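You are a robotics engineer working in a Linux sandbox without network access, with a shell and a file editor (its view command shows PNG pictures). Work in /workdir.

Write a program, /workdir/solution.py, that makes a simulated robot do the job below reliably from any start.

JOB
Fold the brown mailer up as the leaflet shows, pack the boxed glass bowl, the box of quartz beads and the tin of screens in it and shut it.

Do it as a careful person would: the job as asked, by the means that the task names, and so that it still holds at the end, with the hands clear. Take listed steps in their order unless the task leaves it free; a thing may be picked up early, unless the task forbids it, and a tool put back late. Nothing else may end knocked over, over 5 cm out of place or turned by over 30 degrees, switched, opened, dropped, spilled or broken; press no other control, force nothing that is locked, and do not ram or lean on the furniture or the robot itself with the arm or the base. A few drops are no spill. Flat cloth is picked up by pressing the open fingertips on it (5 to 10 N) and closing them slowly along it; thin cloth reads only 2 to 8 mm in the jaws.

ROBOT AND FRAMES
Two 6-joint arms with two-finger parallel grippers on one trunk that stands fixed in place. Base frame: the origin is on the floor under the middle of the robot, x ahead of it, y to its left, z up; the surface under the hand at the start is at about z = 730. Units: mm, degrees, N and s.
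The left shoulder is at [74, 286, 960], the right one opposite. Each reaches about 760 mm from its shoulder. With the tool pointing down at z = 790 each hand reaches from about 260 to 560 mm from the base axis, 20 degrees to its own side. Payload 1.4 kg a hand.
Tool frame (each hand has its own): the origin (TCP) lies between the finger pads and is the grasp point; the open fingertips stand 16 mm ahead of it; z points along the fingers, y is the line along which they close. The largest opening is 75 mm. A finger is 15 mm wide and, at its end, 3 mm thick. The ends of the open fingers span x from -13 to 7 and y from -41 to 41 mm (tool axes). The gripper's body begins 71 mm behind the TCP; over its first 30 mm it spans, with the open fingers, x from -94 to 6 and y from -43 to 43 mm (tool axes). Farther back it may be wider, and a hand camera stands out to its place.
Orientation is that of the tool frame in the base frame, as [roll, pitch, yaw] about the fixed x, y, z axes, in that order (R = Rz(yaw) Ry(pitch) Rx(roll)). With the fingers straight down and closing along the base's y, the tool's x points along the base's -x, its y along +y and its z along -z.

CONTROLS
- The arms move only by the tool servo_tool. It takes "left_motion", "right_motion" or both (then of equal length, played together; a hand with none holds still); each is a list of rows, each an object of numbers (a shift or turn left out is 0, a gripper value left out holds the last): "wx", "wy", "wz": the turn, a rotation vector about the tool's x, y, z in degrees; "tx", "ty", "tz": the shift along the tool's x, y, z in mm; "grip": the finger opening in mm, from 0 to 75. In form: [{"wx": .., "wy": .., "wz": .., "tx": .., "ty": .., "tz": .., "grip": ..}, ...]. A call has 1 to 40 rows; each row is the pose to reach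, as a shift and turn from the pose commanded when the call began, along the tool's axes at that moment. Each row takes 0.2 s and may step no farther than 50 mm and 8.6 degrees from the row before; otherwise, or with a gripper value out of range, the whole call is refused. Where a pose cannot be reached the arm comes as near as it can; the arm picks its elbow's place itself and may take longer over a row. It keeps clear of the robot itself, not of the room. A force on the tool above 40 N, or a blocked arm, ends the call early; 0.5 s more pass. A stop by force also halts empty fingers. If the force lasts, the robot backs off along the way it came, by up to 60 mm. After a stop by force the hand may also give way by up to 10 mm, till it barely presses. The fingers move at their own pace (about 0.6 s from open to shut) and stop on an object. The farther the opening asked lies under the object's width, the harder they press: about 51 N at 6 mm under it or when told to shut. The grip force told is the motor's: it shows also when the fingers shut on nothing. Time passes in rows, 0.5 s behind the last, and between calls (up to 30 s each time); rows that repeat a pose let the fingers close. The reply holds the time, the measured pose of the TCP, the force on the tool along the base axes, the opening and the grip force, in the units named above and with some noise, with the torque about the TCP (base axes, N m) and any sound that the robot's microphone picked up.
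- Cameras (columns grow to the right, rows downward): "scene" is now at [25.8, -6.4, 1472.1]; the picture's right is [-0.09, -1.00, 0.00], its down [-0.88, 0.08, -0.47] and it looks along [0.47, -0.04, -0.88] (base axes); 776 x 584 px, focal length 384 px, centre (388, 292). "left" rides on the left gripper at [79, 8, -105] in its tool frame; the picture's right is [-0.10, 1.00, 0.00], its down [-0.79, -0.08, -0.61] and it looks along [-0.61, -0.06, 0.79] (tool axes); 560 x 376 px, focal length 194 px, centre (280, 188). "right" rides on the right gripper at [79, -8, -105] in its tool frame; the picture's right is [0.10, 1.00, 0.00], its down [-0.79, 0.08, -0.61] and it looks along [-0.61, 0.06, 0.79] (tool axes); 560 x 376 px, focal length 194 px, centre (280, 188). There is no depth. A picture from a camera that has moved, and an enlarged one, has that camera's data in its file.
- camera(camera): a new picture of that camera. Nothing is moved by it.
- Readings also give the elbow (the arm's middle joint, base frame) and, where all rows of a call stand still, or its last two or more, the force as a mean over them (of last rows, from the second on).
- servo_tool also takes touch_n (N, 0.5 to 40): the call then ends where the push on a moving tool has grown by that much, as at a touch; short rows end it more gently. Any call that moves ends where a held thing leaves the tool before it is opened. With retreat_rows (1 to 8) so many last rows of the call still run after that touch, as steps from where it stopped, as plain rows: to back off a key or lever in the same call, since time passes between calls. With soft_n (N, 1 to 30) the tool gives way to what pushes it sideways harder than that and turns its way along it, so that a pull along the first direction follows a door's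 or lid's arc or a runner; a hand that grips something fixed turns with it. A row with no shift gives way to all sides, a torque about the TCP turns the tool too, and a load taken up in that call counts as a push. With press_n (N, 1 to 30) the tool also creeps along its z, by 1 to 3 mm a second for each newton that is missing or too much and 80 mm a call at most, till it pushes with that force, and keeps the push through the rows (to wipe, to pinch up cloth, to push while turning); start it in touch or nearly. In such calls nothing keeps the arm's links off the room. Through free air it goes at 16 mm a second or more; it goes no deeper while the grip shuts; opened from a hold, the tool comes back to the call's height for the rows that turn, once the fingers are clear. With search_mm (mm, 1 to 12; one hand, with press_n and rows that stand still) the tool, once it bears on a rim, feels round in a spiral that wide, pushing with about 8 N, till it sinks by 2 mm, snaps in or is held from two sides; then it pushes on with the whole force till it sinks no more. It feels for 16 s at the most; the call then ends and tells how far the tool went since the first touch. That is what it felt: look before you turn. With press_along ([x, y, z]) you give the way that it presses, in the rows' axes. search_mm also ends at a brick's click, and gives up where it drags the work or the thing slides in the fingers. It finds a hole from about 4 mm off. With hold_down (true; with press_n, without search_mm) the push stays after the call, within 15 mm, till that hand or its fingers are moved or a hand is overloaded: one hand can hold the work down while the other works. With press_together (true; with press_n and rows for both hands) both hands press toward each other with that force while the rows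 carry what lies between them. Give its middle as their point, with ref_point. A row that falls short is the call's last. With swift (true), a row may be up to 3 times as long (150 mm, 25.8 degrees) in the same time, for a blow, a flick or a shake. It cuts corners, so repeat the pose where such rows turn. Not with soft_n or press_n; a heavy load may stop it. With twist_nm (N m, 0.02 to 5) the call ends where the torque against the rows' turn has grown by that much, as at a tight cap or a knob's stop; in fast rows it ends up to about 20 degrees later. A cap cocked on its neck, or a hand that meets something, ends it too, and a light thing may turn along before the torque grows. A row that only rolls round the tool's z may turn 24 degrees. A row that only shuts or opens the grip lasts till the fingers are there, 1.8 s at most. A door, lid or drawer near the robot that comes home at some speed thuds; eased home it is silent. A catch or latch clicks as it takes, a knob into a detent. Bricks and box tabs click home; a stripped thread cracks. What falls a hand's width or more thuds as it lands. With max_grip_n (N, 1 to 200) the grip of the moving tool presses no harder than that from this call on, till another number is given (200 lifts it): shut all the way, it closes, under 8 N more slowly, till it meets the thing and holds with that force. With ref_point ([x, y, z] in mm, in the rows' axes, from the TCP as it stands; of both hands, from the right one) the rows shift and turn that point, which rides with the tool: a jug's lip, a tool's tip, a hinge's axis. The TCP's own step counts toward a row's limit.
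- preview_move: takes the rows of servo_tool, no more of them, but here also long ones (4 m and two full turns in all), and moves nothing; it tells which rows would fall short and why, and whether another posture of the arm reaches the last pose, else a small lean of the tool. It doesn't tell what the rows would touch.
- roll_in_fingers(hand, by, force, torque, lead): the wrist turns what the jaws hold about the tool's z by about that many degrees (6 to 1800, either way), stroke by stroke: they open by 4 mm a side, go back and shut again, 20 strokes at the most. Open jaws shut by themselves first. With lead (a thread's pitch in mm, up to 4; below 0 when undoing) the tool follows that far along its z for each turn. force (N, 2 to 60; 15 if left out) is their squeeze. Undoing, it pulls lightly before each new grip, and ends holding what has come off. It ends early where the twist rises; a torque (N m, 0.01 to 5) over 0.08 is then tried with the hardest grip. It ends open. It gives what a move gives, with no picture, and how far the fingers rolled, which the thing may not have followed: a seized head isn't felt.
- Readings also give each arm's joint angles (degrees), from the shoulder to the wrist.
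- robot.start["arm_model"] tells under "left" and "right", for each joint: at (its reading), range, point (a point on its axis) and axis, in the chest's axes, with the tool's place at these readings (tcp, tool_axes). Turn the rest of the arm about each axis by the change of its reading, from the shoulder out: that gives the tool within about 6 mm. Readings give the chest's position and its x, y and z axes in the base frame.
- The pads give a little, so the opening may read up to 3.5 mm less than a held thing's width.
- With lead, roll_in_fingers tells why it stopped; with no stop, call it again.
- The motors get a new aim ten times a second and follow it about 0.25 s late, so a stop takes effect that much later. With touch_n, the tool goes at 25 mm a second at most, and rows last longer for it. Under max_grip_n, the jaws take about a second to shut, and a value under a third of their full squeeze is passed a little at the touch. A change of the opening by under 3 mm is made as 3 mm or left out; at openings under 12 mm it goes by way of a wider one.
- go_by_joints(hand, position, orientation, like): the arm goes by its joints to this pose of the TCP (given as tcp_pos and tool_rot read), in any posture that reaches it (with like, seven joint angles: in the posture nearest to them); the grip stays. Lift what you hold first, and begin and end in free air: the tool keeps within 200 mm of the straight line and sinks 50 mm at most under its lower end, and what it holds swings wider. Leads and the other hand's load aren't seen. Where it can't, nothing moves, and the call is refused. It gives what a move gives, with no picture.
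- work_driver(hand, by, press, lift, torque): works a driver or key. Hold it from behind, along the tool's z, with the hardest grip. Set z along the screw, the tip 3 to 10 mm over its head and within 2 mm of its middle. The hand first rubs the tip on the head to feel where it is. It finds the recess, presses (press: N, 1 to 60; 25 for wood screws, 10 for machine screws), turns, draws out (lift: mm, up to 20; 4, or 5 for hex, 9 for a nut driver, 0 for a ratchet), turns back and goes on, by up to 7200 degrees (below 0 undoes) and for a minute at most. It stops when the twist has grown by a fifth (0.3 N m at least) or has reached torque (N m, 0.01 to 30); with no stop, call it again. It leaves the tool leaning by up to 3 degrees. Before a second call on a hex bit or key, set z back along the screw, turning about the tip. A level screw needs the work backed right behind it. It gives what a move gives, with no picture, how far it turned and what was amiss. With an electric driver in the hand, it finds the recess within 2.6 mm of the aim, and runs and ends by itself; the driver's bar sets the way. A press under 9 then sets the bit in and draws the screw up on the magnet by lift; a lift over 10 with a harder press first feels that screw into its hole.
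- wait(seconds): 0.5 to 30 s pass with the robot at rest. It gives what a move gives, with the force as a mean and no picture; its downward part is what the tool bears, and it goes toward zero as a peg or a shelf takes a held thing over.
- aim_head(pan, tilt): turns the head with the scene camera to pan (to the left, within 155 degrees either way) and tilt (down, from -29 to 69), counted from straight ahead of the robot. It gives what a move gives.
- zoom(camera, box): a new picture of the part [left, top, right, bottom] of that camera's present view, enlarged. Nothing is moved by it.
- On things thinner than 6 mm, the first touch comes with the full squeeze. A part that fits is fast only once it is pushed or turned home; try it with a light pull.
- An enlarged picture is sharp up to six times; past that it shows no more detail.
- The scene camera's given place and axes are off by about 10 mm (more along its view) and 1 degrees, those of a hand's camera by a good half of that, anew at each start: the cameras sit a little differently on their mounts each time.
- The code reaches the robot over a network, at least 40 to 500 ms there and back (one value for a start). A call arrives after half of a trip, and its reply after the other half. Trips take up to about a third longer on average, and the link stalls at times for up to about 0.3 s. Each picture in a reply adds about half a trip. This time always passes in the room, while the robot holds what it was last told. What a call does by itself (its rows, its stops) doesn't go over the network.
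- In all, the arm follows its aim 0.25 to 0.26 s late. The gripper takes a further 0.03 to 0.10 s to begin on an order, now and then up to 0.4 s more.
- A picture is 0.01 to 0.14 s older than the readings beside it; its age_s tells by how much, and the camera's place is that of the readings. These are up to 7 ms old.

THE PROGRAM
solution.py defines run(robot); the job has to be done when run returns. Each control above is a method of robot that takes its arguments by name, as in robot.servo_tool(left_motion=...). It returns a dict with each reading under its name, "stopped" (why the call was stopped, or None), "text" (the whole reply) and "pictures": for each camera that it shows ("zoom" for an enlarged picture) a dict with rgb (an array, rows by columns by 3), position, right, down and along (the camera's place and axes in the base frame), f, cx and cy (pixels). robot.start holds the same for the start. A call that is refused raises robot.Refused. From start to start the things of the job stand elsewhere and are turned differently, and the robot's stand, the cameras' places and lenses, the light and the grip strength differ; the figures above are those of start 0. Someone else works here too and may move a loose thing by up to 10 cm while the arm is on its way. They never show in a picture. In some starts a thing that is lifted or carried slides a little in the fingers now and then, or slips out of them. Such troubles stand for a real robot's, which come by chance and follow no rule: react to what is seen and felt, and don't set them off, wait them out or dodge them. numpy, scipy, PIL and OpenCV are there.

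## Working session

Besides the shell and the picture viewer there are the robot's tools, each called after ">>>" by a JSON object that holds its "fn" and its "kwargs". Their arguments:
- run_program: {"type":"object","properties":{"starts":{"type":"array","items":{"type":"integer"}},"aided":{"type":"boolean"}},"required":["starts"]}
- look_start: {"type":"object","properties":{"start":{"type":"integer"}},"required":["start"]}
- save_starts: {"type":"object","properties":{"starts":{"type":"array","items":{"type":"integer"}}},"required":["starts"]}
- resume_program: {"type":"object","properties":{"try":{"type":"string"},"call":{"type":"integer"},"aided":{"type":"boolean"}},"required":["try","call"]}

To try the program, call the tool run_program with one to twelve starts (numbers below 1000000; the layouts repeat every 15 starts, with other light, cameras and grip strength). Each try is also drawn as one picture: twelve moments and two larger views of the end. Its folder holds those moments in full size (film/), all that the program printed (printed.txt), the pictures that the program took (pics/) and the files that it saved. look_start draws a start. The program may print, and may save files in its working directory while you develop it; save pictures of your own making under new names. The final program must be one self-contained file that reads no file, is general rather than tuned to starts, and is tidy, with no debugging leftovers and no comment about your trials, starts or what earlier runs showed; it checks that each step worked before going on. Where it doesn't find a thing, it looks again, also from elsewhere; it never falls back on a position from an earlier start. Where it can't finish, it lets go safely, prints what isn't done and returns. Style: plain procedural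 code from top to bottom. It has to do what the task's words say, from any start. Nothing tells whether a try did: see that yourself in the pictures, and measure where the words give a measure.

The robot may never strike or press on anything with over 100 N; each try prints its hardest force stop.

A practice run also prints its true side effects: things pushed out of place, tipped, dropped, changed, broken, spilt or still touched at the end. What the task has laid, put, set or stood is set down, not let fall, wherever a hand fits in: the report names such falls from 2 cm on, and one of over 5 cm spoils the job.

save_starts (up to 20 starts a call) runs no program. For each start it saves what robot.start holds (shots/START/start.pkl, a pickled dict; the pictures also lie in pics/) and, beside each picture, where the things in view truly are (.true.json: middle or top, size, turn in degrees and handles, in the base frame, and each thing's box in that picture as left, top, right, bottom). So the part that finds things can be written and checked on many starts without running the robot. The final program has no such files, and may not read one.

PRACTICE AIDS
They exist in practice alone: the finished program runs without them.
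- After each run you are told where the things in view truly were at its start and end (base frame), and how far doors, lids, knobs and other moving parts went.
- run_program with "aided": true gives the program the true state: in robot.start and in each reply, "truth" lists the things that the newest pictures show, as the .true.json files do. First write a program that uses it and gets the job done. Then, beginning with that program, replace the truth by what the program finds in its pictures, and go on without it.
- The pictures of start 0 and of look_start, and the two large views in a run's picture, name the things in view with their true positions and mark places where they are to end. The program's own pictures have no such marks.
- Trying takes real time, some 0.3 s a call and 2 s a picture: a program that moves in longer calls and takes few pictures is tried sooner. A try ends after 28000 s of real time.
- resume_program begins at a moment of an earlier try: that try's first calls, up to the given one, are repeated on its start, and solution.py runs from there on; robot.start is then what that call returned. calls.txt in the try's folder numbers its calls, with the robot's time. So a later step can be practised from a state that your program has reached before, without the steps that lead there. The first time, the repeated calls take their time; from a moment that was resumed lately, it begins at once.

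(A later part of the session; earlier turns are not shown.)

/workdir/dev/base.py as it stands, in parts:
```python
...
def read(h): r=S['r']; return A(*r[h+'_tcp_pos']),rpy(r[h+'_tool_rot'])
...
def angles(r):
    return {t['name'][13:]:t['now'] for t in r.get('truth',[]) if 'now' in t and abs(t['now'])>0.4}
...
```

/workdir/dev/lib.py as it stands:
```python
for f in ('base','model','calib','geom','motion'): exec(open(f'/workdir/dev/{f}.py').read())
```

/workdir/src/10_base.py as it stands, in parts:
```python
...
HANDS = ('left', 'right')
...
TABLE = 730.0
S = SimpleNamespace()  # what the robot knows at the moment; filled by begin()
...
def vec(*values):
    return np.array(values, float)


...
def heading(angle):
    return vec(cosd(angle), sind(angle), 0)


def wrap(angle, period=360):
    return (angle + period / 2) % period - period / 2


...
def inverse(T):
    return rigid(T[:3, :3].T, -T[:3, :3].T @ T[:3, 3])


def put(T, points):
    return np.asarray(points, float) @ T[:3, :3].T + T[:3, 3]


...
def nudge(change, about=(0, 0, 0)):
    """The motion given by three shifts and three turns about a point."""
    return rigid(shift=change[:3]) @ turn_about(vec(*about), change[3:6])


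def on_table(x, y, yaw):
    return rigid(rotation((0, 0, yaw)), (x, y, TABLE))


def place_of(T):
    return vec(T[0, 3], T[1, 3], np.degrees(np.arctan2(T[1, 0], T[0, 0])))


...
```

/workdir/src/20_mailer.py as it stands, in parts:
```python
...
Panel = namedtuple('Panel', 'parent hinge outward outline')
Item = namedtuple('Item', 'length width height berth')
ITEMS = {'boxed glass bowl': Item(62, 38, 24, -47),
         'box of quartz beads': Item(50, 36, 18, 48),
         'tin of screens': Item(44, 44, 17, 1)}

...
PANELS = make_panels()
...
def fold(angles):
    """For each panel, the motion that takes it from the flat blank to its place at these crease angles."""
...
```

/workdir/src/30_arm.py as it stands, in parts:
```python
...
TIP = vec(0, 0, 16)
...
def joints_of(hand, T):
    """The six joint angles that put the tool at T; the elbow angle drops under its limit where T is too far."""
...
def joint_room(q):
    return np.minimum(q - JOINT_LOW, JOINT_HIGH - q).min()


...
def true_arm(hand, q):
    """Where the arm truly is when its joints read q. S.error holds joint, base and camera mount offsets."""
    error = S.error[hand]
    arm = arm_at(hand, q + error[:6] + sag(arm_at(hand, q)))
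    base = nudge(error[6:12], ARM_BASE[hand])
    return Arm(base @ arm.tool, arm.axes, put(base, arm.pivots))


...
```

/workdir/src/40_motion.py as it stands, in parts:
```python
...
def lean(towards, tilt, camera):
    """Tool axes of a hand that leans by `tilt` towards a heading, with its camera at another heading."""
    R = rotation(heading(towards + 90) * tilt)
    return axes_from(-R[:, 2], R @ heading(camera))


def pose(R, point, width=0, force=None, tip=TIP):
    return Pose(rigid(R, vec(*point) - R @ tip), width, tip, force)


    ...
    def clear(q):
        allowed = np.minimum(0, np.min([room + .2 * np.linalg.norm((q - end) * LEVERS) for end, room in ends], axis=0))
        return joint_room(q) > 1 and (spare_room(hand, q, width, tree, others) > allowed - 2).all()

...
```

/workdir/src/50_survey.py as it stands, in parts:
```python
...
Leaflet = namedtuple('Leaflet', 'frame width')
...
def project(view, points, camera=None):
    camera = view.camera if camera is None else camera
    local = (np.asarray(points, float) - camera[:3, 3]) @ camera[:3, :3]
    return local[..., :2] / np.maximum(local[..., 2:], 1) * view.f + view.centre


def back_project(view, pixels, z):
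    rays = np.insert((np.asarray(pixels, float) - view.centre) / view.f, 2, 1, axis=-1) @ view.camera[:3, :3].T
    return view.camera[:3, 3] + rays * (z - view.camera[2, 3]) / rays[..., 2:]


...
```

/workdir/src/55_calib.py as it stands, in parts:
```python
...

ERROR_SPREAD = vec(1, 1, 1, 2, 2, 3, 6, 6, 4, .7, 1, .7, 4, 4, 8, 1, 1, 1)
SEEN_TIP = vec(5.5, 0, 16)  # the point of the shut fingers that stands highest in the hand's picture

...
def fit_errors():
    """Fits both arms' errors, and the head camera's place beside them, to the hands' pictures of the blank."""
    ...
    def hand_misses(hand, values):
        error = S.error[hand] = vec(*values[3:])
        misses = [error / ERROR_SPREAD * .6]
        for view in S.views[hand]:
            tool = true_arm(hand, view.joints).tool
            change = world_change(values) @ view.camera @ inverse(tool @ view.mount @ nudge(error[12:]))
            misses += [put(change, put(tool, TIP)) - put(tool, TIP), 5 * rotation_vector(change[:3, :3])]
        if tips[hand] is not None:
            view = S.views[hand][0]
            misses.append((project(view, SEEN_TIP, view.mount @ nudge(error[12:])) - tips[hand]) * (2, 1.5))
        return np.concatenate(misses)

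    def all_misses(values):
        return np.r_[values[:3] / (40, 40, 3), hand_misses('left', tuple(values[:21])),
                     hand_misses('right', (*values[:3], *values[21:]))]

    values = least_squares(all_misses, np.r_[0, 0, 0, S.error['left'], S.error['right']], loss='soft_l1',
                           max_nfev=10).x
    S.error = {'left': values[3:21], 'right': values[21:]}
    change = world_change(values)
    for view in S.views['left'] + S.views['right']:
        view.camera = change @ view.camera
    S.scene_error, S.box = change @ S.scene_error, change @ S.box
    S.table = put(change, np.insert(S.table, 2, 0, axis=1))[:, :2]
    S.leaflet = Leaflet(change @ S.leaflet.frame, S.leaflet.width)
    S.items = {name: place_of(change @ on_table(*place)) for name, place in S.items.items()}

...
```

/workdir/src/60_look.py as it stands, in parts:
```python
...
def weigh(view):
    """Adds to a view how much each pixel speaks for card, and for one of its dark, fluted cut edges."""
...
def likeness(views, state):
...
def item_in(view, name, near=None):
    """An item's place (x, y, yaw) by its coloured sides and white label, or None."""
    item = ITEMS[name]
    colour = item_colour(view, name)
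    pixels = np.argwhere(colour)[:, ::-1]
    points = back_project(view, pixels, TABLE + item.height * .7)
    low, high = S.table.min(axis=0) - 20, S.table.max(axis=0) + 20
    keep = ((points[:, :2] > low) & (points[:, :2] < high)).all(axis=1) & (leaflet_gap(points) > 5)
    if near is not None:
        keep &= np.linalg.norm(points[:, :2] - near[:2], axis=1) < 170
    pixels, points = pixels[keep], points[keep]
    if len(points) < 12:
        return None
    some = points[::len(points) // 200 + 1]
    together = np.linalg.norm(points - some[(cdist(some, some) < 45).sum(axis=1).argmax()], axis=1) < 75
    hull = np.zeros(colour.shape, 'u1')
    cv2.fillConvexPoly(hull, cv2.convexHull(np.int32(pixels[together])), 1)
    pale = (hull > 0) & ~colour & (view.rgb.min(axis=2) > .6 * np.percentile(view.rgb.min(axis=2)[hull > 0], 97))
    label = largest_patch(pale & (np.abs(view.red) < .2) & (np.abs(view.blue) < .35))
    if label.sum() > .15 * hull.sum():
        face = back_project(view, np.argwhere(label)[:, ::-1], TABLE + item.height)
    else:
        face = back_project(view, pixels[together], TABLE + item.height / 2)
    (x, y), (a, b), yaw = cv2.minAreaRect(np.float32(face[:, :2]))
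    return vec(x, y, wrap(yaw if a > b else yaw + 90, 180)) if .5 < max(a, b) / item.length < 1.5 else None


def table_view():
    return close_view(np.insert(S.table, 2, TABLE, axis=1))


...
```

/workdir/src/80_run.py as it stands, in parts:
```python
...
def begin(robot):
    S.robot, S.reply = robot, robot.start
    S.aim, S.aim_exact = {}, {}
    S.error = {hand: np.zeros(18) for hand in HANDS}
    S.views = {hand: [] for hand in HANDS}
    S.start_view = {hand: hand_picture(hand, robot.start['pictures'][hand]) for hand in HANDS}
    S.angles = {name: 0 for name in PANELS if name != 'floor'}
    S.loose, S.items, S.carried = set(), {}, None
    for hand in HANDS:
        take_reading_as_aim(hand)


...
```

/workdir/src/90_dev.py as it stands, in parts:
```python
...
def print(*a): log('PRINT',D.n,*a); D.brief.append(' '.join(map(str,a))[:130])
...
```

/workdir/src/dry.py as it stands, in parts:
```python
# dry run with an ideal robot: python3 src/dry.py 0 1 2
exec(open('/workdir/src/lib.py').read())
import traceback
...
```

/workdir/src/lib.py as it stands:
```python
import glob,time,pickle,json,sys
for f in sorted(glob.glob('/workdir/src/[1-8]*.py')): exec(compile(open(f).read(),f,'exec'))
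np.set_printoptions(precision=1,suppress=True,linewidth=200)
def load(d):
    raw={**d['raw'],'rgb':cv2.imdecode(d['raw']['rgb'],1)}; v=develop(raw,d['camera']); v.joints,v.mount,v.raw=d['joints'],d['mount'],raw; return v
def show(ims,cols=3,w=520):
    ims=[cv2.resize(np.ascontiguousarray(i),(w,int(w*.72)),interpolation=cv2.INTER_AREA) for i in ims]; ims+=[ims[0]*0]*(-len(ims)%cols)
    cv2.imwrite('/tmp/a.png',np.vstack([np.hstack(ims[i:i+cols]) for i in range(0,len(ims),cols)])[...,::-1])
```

```bash
cd /workdir; python3 - <<'EOF'
s=open('src/55_calib.py').read()
s=s.replace("ERROR_SPREAD = vec(1, 1, 1, 2, 2, 3, 6, 6, 4, .7, 1, .7, 4, 4, 8, 1, 1, 1)\n","""USUAL_ERROR = vec(0, .1, .25, 0, 0, 0, 0, 0, -1.3, 0, -1, 0, 0, 0, 0, 0, 0, 0)
ERROR_SPREAD = vec(.4, .45, .45, 2, 1.6, 2.5, 6, 3, 2, .3, .4, .2, 3.5, 4, 6, .5, .5, .5)
""")
s=s.replace("        misses = [error / ERROR_SPREAD * .6]\n","        misses = []\n")
s=s.replace("        return np.concatenate(misses)\n","""        misses = np.concatenate(misses + [[0]])
        return np.r_[(error - USUAL_ERROR) / ERROR_SPREAD * .6, misses / np.sqrt((1 + np.hypot(1, misses)) / 2)]
""")
s=s.replace("""    values = least_squares(all_misses, np.r_[0, 0, 0, S.error['left'], S.error['right']], loss='soft_l1',
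                           max_nfev=10).x
""","""    values = least_squares(all_misses, np.r_[0, 0, 0, S.error['left'], S.error['right']], method='lm', ftol=1e-4).x
""")
open('src/55_calib.py','w').write(s)
s=open('src/80_run.py').read()
s=s.replace("S.error = {hand: np.zeros(18) for hand in HANDS}","S.error = {hand: USUAL_ERROR for hand in HANDS}")
open('src/80_run.py','w').write(s)
EOF
cat > /tmp/c4.py <<'EOF'
exec(open('/workdir/src/lib.py').read())
C={**pickle.load(open('/tmp/cal0.pkl','rb')),**pickle.load(open('/tmp/cal1.pkl','rb'))}; ref=pickle.load(open('/tmp/ref.pkl','rb'))
S.error={h:np.zeros(18) for h in HANDS}
Q=[joints_of('right',pose(lean(a,22,a),(x,y,735)).frame) for x in (280,400,520) for y in (-50,-200,-380) for a in (100,140,180,220)]; Q=[q for q in Q if joint_room(q)>4]
def tips_(e): S.error=e; return np.array([put(true_arm('right',q).tool,TIP) for q in Q])
for k in ('16','26','17','29'):
    V,t=C[k]; B=V['left'][0]['box']; W=nudge(vec(14,20,0,0,0,.5),B[:3,3]); S.box=W@B; S.scene_error=np.eye(4); S.table=np.zeros((4,2)); S.leaflet=Leaflet(np.eye(4),1); S.items={}
    S.error={h:USUAL_ERROR for h in HANDS}; S.views={h:[] for h in HANDS}; tip_pixel=lambda views:t[views[0].hand]; t0=time.time()
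    for h,a,b in (('left',0,1),('left',1,6),('right',0,1),('right',1,6)):
        S.views[h]+=[SimpleNamespace(**{**v,'camera':S.box@inverse(B)@v['camera']},hand=h) for v in V[h][a:b]]; fit_errors()
    e=S.error; d=put(B@inverse(S.box),tips_(e))-tips_(ref[k]); print(k,np.abs(d).max(0),e['right'][:6],place_of(S.box)-place_of(B),round(time.time()-t0))
EOF
python3 /tmp/c4.py
```

```text
16 [1.2 1.6 1. ] [-0.1  0.1  0.7  2.4 -1.3 -1.8] [-6.9 -6.7 -0.3] 2
26 [3.5 2.1 1.3] [ 0.4  0.   0.6 -1.8 -1.3 -1.1] [-3.7 -0.7 -0.3] 2
17 [1.5 1.  0.9] [-0.  -0.   0.6 -2.   1.2  1.6] [0.6 1.5 0.2] 2
29 [1.  0.8 0.8] [-0.2  0.4  0.1 -0.5 -0.5 -2. ] [ 6.8 -3.1 -0.2] 2
```

```bash
cd /workdir; cp src/60_look.py /tmp/60_old.py; python3 - <<'EOF'
s=open('src/60_look.py').read()
a=s.index("    hull = np.zeros(colour.shape, 'u1')"); b=s.index("def table_view():")
s=s[:a]+'''    middle = (points[together].min(axis=0) + points[together].max(axis=0)) / 2
    around = np.zeros(colour.shape, 'u1')
    ring = [(*middle[:2], TABLE + item.height) + heading(a) * item.length * .9 for a in range(0, 360, 20)]
    cv2.fillPoly(around, [np.int32(project(view, ring))], 1)
    grey = (around > 0) & (np.abs(view.red) < .12) & (view.blue > -.3) & (view.blue < .25)
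    pale = grey & (view.rgb[..., 1] > .5 * np.percentile(np.r_[view.rgb[grey, 1], 0], 90))
    count, labels, stats, _ = cv2.connectedComponentsWithStats(pale.astype('u1'), connectivity=4)
    found = []
    for i in 1 + np.flatnonzero(stats[1:, cv2.CC_STAT_AREA] > 30):
        face = back_project(view, np.argwhere(labels == i)[:, ::-1], TABLE + item.height)
        centre, (a, b), yaw = cv2.minAreaRect(np.float32(face[:, :2]))
        found.append((np.hypot(max(a, b) - item.label[0], min(a, b) - item.label[1])
                      + np.linalg.norm(centre - middle[:2]) / 4, *centre, wrap(yaw if a > b else yaw + 90, 180)))
        DBG.append((name, max(a, b), min(a, b), found[-1][0]))
    return vec(*min(found)[1:]) if found and min(found)[0] < 16 else None


'''+s[b:]
open('src/60_look.py','w').write(s)
s=open('src/20_mailer.py').read()
s=s.replace("'length width height berth'","'length width height label berth'").replace("Item(62, 38, 24, -47)","Item(62, 38, 24, (52, 30), -47)").replace("Item(50, 36, 18, 48)","Item(50, 36, 18, (43, 29), 48)").replace("Item(44, 44, 17, 1)","Item(44, 44, 17, (33, 33), 1)")
open('src/20_mailer.py','w').write(s)
EOF
cat > /tmp/i.py <<'EOF'
exec(open('/workdir/src/lib.py').read())
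DBG=[]; best={n:[] for n in ITEMS}
for d in sorted(glob.glob('/workdir/runs/083_*')):
    o=[]
    for f in sorted(glob.glob(d+'/hand*.pkl'))+sorted(glob.glob(d+'/item*.pkl')):
        x=pickle.load(open(f,'rb')); v=load(x['view']); S.__dict__.update(x['S']); S.leaflet=Leaflet(*S.leaflet); n=x['name']; DBG.clear(); p=item_in(v,n,x.get('near',x['true']))
        if DBG: best[n].append(min(DBG,key=lambda a:a[3])[1:])
        o.append(('*' if 'item' in f else '')+n[:4]+(':None'+f.split('/')[-1] if p is None else ':%d,%d,%d'%(*(p-x['true'])[:2].round(),wrap(p[2]-x['true'][2],180)*(n[0]!='t'))))
    print(d[-2:],' '.join(dict.fromkeys(o)))
for n,b in best.items(): print(n,np.percentile(b,[10,50,90],axis=0).T.tolist())
EOF
python3 /tmp/i.py | sed 's/\(\.[0-9]\)[0-9]*/\1/g'
```

```text
15 boxe:1,0,0
16 tin :-4,18,0 boxe:-2,-8,0 boxe:-1,-9,0 boxe:-2,-8,-1 boxe:-1,-1,0 box :-4,0,0 tin :-5,1,0 tin :-14,15,0 tin :-4,17,0 tin :-3,19,0 tin :-14,14,0 *tin :5,-2,0
17 boxe:-6,5,2 tin :-2,1,0 box :-7,-1,0 box :-1,-2,0
18 boxe:-1,1,0 box :-1,0,0 tin :-1,2,0 tin :2,1,0 boxe:4,4,0 box :4,1,0
19 boxe:-1,2,0 tin :-3,3,0 box :-2,1,0 box :-1,0,0 box :-1,1,0 *box :1,4,0 *boxe:1,4,0 *tin :2,3,0
20 tin :1,-5,0 *tin :-4,1,0
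22 boxe:0,5,0 tin :-2,0,0 boxe:7,-2,0 box :2,0,0 tin :3,-7,0 box :0,3,0 box :1,3,0 box :1,3,1
23 boxe:1,-1,0 box :1,-1,0 tin :1,-2,0 boxe:1,5,2 *tin :6,-4,0
24 boxe:-2,-1,-1 box :-1,-1,0 tin :-4,3,0 boxe:-1,1,0 tin :-3,2,0 tin :-2,-2,0 *boxe:-4,2,0 *tin :-4,1,0 *box :-4,2,0
26 tin :12,6,0 tin :12,7,0 boxe:4,-1,0 *boxe:4,0,0 *boxe:4,1,0 *box :5,1,0
27 box :1,2,-1 box :1,2,0 box :1,1,0 box :0,1,0 tin :0,-1,0 boxe:4,-1,0 box :0,4,0 box :0,3,0 box :0,3,1 box :0,3,2 boxe:1,4,3 box :0,2,0
29 tin :-4,1,0
boxed glass bowl [[52.8, 54.5, 58.7], [27.1, 27.6, 32.0], [3.4, 3.9, 8.7]]
box of quartz beads [[43.8, 44.6, 45.5], [25.7, 26.7, 30.3], [3.6, 5.8, 8.0]]
tin of screens [[30.7, 32.3, 33.3], [29.5, 31.0, 32.4], [0.9, 3.2, 5.0]]
```

```bash
cd /workdir; sed -i '/DBG.append/d' src/60_look.py; sed -i 's/(52, 30)/(54, 28)/; s/(43, 29)/(44, 27)/; s/(33, 33)/(32, 31)/' src/20_mailer.py; f() { awk -v a="$2" -v b="$3" '$0~a{f=1} f&&$0~b{exit} f' runs/083_start$1/log.txt | grep -v "^   !" | sed 's/  */ /g; s/ *$//' | cut -c1-140; }; f 18 "STEP.*crease the front" "STEP.*raise the front" | head -48; echo; f 23 "STEP.*crease the front" "STEP.*raise the front" | sed -n 3,22p
```

```text
STEP 175 crease the front wall clock 402 real 591 cpu 34 [405.4 213.5 12.5]
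TRY 1 crease the front wall
177 take_lid:1157 l [101 84 139] e [-2 2 0] F [3 2 1] w49.9 ROOM2
178 take_lid:1158 l [ 96 84 141] e [ 0 1 -1] F [ 7 2 -1] w2.2 Lw=0 ROOM2
LOOK 7 180 ok e [-0.1 0.5 -0.4] front=0-2 back=80+3 0s
181 travel hold_down:1127<break_front_crease:1363 r back=80 lid=3 box[432 118 0] 0s
182 hold_down:1128 r [-73 -10 3] e [-1 -1 1] F [-2 -3 2] w0.0
183 hold_down:1129 r [-73 -10 3] e [-3 -5 -5] F [-5 -5 19] w0.0
184 break_front_crease:1364 l [-54 84 220] e [-8 -3 -2] F [3 0 1] w2.2 front=-2 back=64 box[393 115 1]t49
186 break_front_crease:1366 l [ 22 84 196] e [-8 -4 4] F [-8 -1 2] w2.2 front=-24 back=60 lid=7 box[405 115 1]t29
187 lift_off:1133 r [-73 -10 10] e [-5 -3 -5] F [ 0 2 -2] w0.0 front=-9 back=72 lid=3 box[418 121 -1]t24
188 lift_off:1134 r [-73 -10 15] e [-2 0 -3] F [ 2 3 -4] w0.0
189 break_front_crease:1368 r [-103 -80 75] e [ 0 -1 0] F [ 2 5 -2] w0.0
190 break_front_crease:1369 l [ 76 84 144] e [-1 -1 2] F [-9 -3 1] w2.2 back=81 box[428 123 -1]t1
191 leave_lid:1164 l [ 81 84 144] e [ 0 -1 0] F [-3 -1 -1] w45.4 back=74 lid=1 box[430 122 -1]t1
192 leave_lid:1165 l [ 81 154 164] e [-1 1 1] F [-8 -4 0] w45.4 box[429 123 0]t1 ROOM-5
LOOK 8 195 WRONG e [ 0.4 0.5 -0.4] front=-9-6 back=74-0 0s
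TRY 2 crease the front wall
197 take_lid:1157 l [100 84 140] e [-1 -2 -4] F [-9 -1 1] w49.9 ROOM-20
198 take_lid:1158 l [ 96 84 141] e [-1 1 -2] F [ 7 1 -1] w2.2 back=78 box[441 118 3]t1 ROOM-20
LOOK 9 200 ok e [1. 1.5 0.3] front=-9-3 back=81+1 0s
201 travel hold_down:1127<break_front_crease:1363 r back=81 box[437 118 1]t1 0s
202 hold_down:1128 r [-73 -10 3] e [0 1 2] F [ 1 -1 3] w0.0
203 hold_down:1129 r [-73 -10 3] e [-2 -2 -4] F [-1 -3 15] w0.0 front=-2
204 break_front_crease:1364 l [-54 84 220] e [ 0 1 -2] F [ 5 -1 -3] w2.2 front=22 Rfe=2 back=74 lid=-3 box[416 120 2]t48
206 break_front_crease:1366 l [ 22 84 196] e [-1 0 -1] F [-1 -2 0] w2.2 front=18 lid=0 box[432 121 2]t27
207 lift_off:1133 r [-73 -10 10] e [ 1 0 -1] F [ 2 3 -4] w0.0 front=11
208 lift_off:1134 r [-73 -10 15] e [1 0 0] F [ 1 2 -3] w0.0
209 break_front_crease:1368 r [-103 -80 75] e [2 1 0] F [ 2 4 -2] w0.0
210 break_front_crease:1369 l [ 76 84 144] e [0 0 2] F [-7 -2 1] w2.2 back=80 box[440 122 2]t3
211 leave_lid:1164 l [ 81 84 144] e [0 0 1] F [0 1 2] w45.4 back=75 box[443 122 2]
212 leave_lid:1165 l [ 81 154 164] e [ 0 -2 1] F [9 4 0] w45.4 ROOM-4
214 travel stand_by:584<fold_walls:1822 r box[442 124 3] 0s
LOOK 10 215 ok e [0.8 0.5 0.4] front=10-2 back=75+0 0s
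TRY 3 crease the front wall
217 take_lid:1157 l [ 99 84 140] e [-2 2 0] F [-11 -1 1] w49.9 ROOM-13
218 take_lid:1158 l [ 96 84 141] e [1 0 1] F [7 1 2] w2.2 back=77 lid=2 box[454 119 6]t1 ROOM-16
LOOK 11 220 ok e [1. 1. 0.5] front=10-2 back=82+2 0s
221 travel hold_down:1127<break_front_crease:1363 r back=82 box[442 116 1] 0s
222 hold_down:1128 r [-73 -10 3] e [0 1 2] F [ 1 -1 3] w0.0 front=9
223 hold_down:1129 r [-73 -10 3] e [-1 -3 -4] F [ 0 0 12] w0.0 front=4
224 break_front_crease:1364 l [-54 84 220] e [-1 -1 -2] F [ 4 2 -2] w2.2 front=42 back=73 lid=-2 box[421 116 1]t49
226 break_front_crease:1366 l [ 22 84 196] e [-1 0 0] F [-5 -1 -1] w2.2 front=25 lid=1 box[435 116 1]t26
227 lift_off:1133 r [-73 -10 10] e [0 0 0] F [ 3 4 -3] w0.0 front=23
228 lift_off:1134 r [-73 -10 15] e [ 0 -1 -1] F [-1 -2 -1] w0.0
229 break_front_crease:1368 r [-103 -80 75] e [0 0 0] F [ 3 4 -2] w0.0
230 break_front_crease:1369 l [ 76 84 144] e [-1 0 0] F [-7 -1 0] w2.2 back=82 box[444 118 2]t1
231 leave_lid:1164 l [ 81 84 144] e [0 0 0] F [-2 -1 0] w45.1 back=75 box[447 118 2]

141 take_lid:1157 l [ 98 84 140] e [1 1 1] F [0 1 2] w49.8
142 take_lid:1158 l [ 96 84 141] e [1 0 0] F [ 4 0 -1] w2.0 Lw=-0
LOOK 5 144 WRONG e [ 1.2 -0.7 0. ] front=0-37 back=80+3 0s
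145 travel hold_down:1127<break_front_crease:1363 r back=80 lid=3 box[400 116 1] 0s
146 hold_down:1128 r [-73 -10 3] e [-1 0 1] F [ 0 -1 3] w0.0
147 hold_down:1129 r [-73 -10 3] e [-2 -3 -4] F [-2 -3 18] w0.0
148 break_front_crease:1364 l [-54 84 220] e [-1 0 -3] F [ 5 1 -1] w2.0 Ro=2 front=49 Lo=2 back=73 lid=-2 box[378 116 1]t50
150 break_front_crease:1366 l [ 22 84 196] e [0 1 1] F [-5 -3 -1] w2.0 front=27 back=75 lid=-0 box[394 117 1]t27
151 lift_off:1133 r [-73 -10 10] e [ 0 0 -2] F [ 1 1 -1] w0.0
152 lift_off:1134 r [-73 -10 15] e [ 0 0 -1] F [ 0 1 -2] w0.0
153 break_front_crease:1368 r [-103 -80 75] e [ 0 0 -2] F [ 2 5 -2] w0.0
154 break_front_crease:1369 l [ 76 84 144] e [1 1 0] F [-8 -2 -1] w2.0 back=83 box[400 117 1]
155 leave_lid:1164 l [ 81 84 144] e [ 0 1 -1] F [ 4 3 -2] w45.2 back=75
156 leave_lid:1165 l [ 81 154 164] e [ 0 -1 1] F [-3 0 0] w45.2 Ro=0 box[401 119 3]
LOOK 6 159 ok e [ 0.8 -0.5 -0.4] front=26-1 back=75+0 0s
```

```bash
cd /workdir; cat > src/lk.py <<'EOF'
exec(open('/workdir/src/lib.py').read())
def get(f):
    x=pickle.load(open(f,'rb')); S.__dict__.update(x['S']); S.leaflet=Leaflet(*S.leaflet); x['V']=[weigh(load(v)) for v in x['views']]
    x['free']=sorted(S.loose|{n for g in x['guesses'] for n in g}); x['true']={**S.angles,**x['ang'],**dict(zip(('x','y','yaw'),x['box']))} if x['box'] is not None else None; return x
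def draw(v,st,c,im):
    B=on_table(st['x'],st['y'],st['yaw'])
    for n,T in fold(st).items(): cv2.polylines(im,[np.int32(project(v,put(B@T,np.insert(np.array(PANELS[n].outline,float),2,1.5,axis=1)))*16)],True,c,1,cv2.LINE_AA,4)
    return im
def short(n): return n[0].upper()+''.join(w[0] for w in n.split()[1:]) if ' ' in n else n
EOF
cat > /tmp/l.py <<'EOF'
exec(open('/workdir/src/lk.py').read())
ims=[]
for st,k in ((16,19),(18,20),(22,12),(23,5),(24,11),(16,27)):
    x=get(f'/workdir/runs/083_start{st}/look{k:02d}.pkl'); v=x['V'][0]; fit={**x['fit'][1],**dict(zip(('x','y','yaw'),x['fit'][0]))}; n='front' if k!=27 else 'right wing'
    print(st,k,'prior',round(S.angles[n]),'fit',round(fit[n]),'true',x['true'][n],[round(likeness(x['V'],{**fit,n:a})-likeness(x['V'],fit)) for a in x['true'][n]+np.arange(-20,21,4)])
    ims.append(draw(v,fit,(255,0,0),v.raw['rgb'].copy()))
show(ims,3,640)
EOF
python3 /tmp/l.py
```

```text
16 19 prior 87 fit 153 true 88.0 [7, -354, -303, -233, -116, 596, -42, -278, -360, -379, -371]
18 20 prior 80 fit 62 true 88.0 [-898, -919, -889, -887, -610, -769, -922, -991, -1055, -1093, -1128]
22 12 prior 86 fit 66 true 82.8 [-2010, -46, -940, -903, -807, -147, -786, -920, -945, -941, -1019]
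23 5 prior 0 fit -36 true 0.1 [-775, -759, -709, -443, 59, 286, -374, -952, -1574, -2334, -3202]
24 11 prior 79 fit 98 true 79.9 [-2765, -1265, -335, -324, -186, 670, 55, -66, -56, -6, -15]
16 27 prior 90 fit -12 true 91.3 [-2309, -2262, -2184, -2092, -1990, -1670, -2150, -2084, -2167, -2223, -2243]
```

View /tmp/a.png

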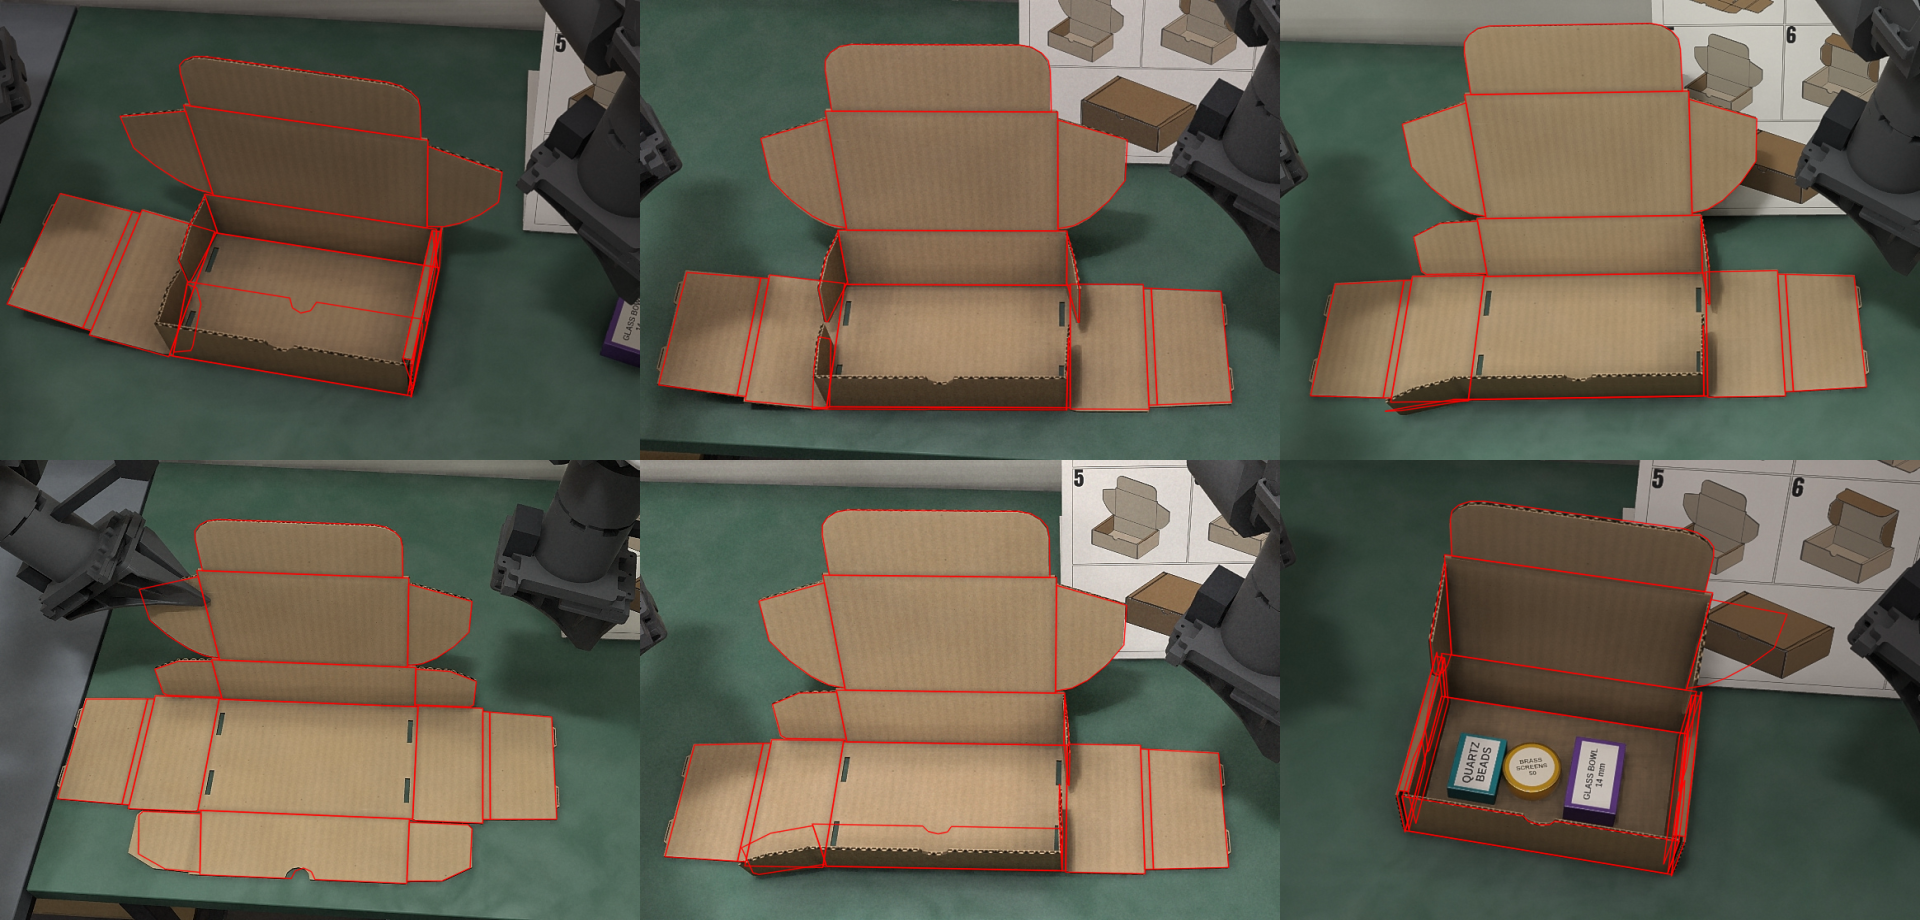

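```bash
cd /workdir; wc -l src/*.py; cat src/10_base.py src/20_mailer.py
```

```text
   118 src/10_base.py
   110 src/20_mailer.py
   123 src/30_arm.py
   246 src/40_motion.py
   186 src/50_survey.py
   133 src/55_calib.py
   202 src/60_look.py
   630 src/70_steps.py
   148 src/80_run.py
   118 src/90_dev.py
     1 src/95_exp.py
    88 src/dry.py
     8 src/lib.py
     9 src/lk.py
     9 src/sum.py
  2129 total
"""Folds the brown mailer, packs the three things in it and shuts it.

Units are mm, degrees, N and s. Hand poses are given in the box frame: its origin lies on the table under
the middle of the mailer's floor, X points to the lid, Y to the left and Z up.
"""
import functools
import itertools
from collections import namedtuple
from types import SimpleNamespace

import cv2
import numpy as np
from scipy.ndimage import map_coordinates
from scipy.optimize import least_squares
from scipy.sparse.csgraph import dijkstra
from scipy.spatial import cKDTree
from scipy.spatial.distance import cdist
from scipy.spatial.transform import Rotation

HANDS = ('left', 'right')
SIDE = {'left': 1, 'right': -1}
OTHER = {'left': 'right', 'right': 'left'}
TABLE = 730.0

S = SimpleNamespace()  # what the robot knows at the moment; filled by begin()


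class Trouble(Exception):
    """A step went otherwise than planned."""


# ---------------------------------------------------------------------------------------------- geometry

def vec(*values):
    return np.array(values, float)


def unit(v):
    return np.asarray(v, float) / np.linalg.norm(v)


def sind(angle):
    return np.sin(np.radians(angle))


def cosd(angle):
    return np.cos(np.radians(angle))


def cross(a, b):
    return vec(a[1] * b[2] - a[2] * b[1], a[2] * b[0] - a[0] * b[2], a[0] * b[1] - a[1] * b[0])


def heading(angle):
    return vec(cosd(angle), sind(angle), 0)


def wrap(angle, period=360):
    return (angle + period / 2) % period - period / 2


def ramp(t, *pairs):
    """Piecewise linear function of t through the points t0, value0, t1, value1, ..."""
    return np.interp(t, pairs[0::2], pairs[1::2])


def rotation(vector):
    return cv2.Rodrigues(np.radians(np.asarray(vector, float)))[0]


def rotation_vector(R):
    return Rotation.from_matrix(R).as_rotvec(degrees=True)


def axes_from(z, x):
    z = unit(z)
    x = unit(x - z * (x @ z))
    return np.array([x, cross(z, x), z]).T


def rigid(R=np.eye(3), shift=(0, 0, 0)):
    T = np.eye(4)
    T[:3, :3], T[:3, 3] = R, shift
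    return T


def inverse(T):
    return rigid(T[:3, :3].T, -T[:3, :3].T @ T[:3, 3])


def put(T, points):
    return np.asarray(points, float) @ T[:3, :3].T + T[:3, 3]


def turn_about(point, vector):
    R = rotation(vector)
    return rigid(R, point - R @ point)


def nudge(change, about=(0, 0, 0)):
    """The motion given by three shifts and three turns about a point."""
    return rigid(shift=change[:3]) @ turn_about(vec(*about), change[3:6])


def on_table(x, y, yaw):
    return rigid(rotation((0, 0, yaw)), (x, y, TABLE))


def place_of(T):
    return vec(T[0, 3], T[1, 3], np.degrees(np.arctan2(T[1, 0], T[0, 0])))


def depth_in(polygon, points):
    """How far each point lies inside a polygon; negative outside."""
    polygon = np.float32(polygon)
    return np.array([cv2.pointPolygonTest(polygon, (float(p[0]), float(p[1])), True) for p in points])


# ---------------------------------------------------------------------------------------------- the mailer

CARD = 3.0
Panel = namedtuple('Panel', 'parent hinge outward outline')
Item = namedtuple('Item', 'length width height label berth')
ITEMS = {'boxed glass bowl': Item(62, 38, 24, (54, 28), -47),
         'box of quartz beads': Item(50, 36, 18, (44, 27), 48),
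         'tin of screens': Item(44, 44, 17, (32, 31), 1)}


def make_panels():
    """The flat blank. Each panel hangs on its parent by a crease; its angle is 0 when flat and 90 when folded."""
    def whole(half):
        return half + [(x, -y) for x, y in half[::-1]]

    panels = {
        'floor': Panel(None, None, None, whole([(-61.5, 98), (61.5, 98)])),
        'front': Panel('floor', (-61.5, 0), (-1, 0),
                       whole([(-113.5, 0), (-116.6, 7.4), (-124.3, 10.9), (-124.3, 95), (-61.5, 95)])),
        'back': Panel('floor', (61.5, 0), (1, 0), whole([(61.5, 95), (124.5, 95)])),
        'lid': Panel('back', (124.5, 0), (1, 0), whole([(124.5, 87.4), (244, 87.4)])),
        'tuck': Panel('lid', (244, 0), (1, 0),
                      whole([(244, 82.5), (280.2, 82), (289, 80.6), (295.1, 76.2), (300, 69), (301.9, 60.4)]))}
    ear = [(122, 95), (120.3, 127), (106.5, 152), (68.5, 152), (64.8, 148.2), (64.8, 95)]
    wing = [(127, 87.4), (130.4, 100.6), (139.7, 113.5), (157.1, 128.5), (178.2, 140.8), (218.3, 140.8), (236.7, 87.4)]
    for side, s in SIDE.items():
        for name, parent, outline in (
                ('front ear', 'front', [(-x, y) for x, y in ear]),
                ('back ear', 'back', ear),
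                ('outer', 'floor', [(-62.7, 98), (-62.7, 161.5), (62.7, 161.5), (62.7, 98)]),
                ('top', side + ' outer', [(-58.8, 161.5), (-58.5, 168.3), (58.5, 168.3), (58.8, 161.5)]),
                ('inner', side + ' top', [(-58.5, 168.3), (-55.6, 228.5), (55.6, 228.5), (58.5, 168.3)]),
                ('wing', 'lid', wing)):
            panels[f'{side} {name}'] = Panel(parent, (0, s * outline[0][1]), (0, s), [(x, s * y) for x, y in outline])
    return panels


PANELS = make_panels()
SLOTS = [[(a * 19.7, b * 89.4), (a * 19.7, b * 94), (a * 44.8, b * 94), (a * 44.8, b * 89.4)]
         for a in (1, -1) for b in (1, -1)]


def fold(angles):
    """For each panel, the motion that takes it from the flat blank to its place at these crease angles."""
    frames = {'floor': np.eye(4)}
    for name, (parent, hinge, outward, _) in PANELS.items():
        if parent:
            turn = vec(outward[1], -outward[0], 0) * angles.get(name, 0)
            frames[name] = frames[parent] @ turn_about(vec(*hinge, CARD / 2), turn)
    return frames


def on_panel(name, angles, point, off=0):
    """Where a point of the flat blank gets to, `off` away from the panel's outer face."""
    return put(fold(angles)[name], (*point, -off))


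def border(polygon, step):
    """Points along a polygon and the outward normals there."""
    points, normals = [], []
    for a, b in zip(np.array(polygon, float), np.roll(polygon, -1, axis=0)):
        if np.linalg.norm(b - a) < 5:
            continue
        normal = unit((b[1] - a[1], a[0] - b[0]))
        normal *= -np.sign(depth_in(polygon, [(a + b) / 2 + normal * .3])[0])
        count = max(1, int(np.linalg.norm(b - a) / step))
        points += [a + (b - a) * (i + .5) / count for i in range(count)]
        normals += [normal] * count
    return np.array(points), np.array(normals)


def depth_in_blank(points):
    return np.max([depth_in(panel.outline, points) for panel in PANELS.values()], axis=0)


def blank_outline():
    """The flat blank's edges against the mat: points on its upper face, and normals."""
    points, normals = map(np.vstack, zip(*[border(panel.outline, 4) for panel in PANELS.values()]))
    free = (depth_in_blank(points + normals * .6) < 0) & (depth_in_blank(points + normals * 4.2) < 0)
    for slot in SLOTS:
        p, n = border(slot, 4)
        points, normals, free = np.r_[points, p], np.r_[normals, -n], np.r_[free, np.ones(len(p), bool)]
    return np.insert(points[free], 2, CARD, axis=1), np.insert(normals[free], 2, 0, axis=1)


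def dots_in(polygon, step=5):
    low, high = np.min(polygon, axis=0), np.max(polygon, axis=0)
    grid = np.mgrid[low[0]:high[0]:step, low[1]:high[1]:step].reshape(2, -1).T
    return np.r_[grid[depth_in(polygon, grid) > 1], border(polygon, step)[0]]


OUTLINE, OUTLINE_NORMALS = blank_outline()
PANEL_DOTS = {name: np.insert(dots_in(panel.outline), 2, CARD / 2, axis=1) for name, panel in PANELS.items()}


def mailer_dots(box, angles):
    return np.vstack([put(box @ T, PANEL_DOTS[name]) for name, T in fold(angles).items()])


def item_outline(name):
    item = ITEMS[name]
    if item.length == item.width:
        return np.array([heading(a)[:2] * item.length / 2 for a in range(0, 360, 15)])
    return np.array([(1, 1), (-1, 1), (-1, -1), (1, -1)]) * (item.length / 2, item.width / 2)


def item_dots(name, place):
    return put(on_table(*place), np.insert(dots_in(item_outline(name), 8), 2, ITEMS[name].height, axis=1))
```

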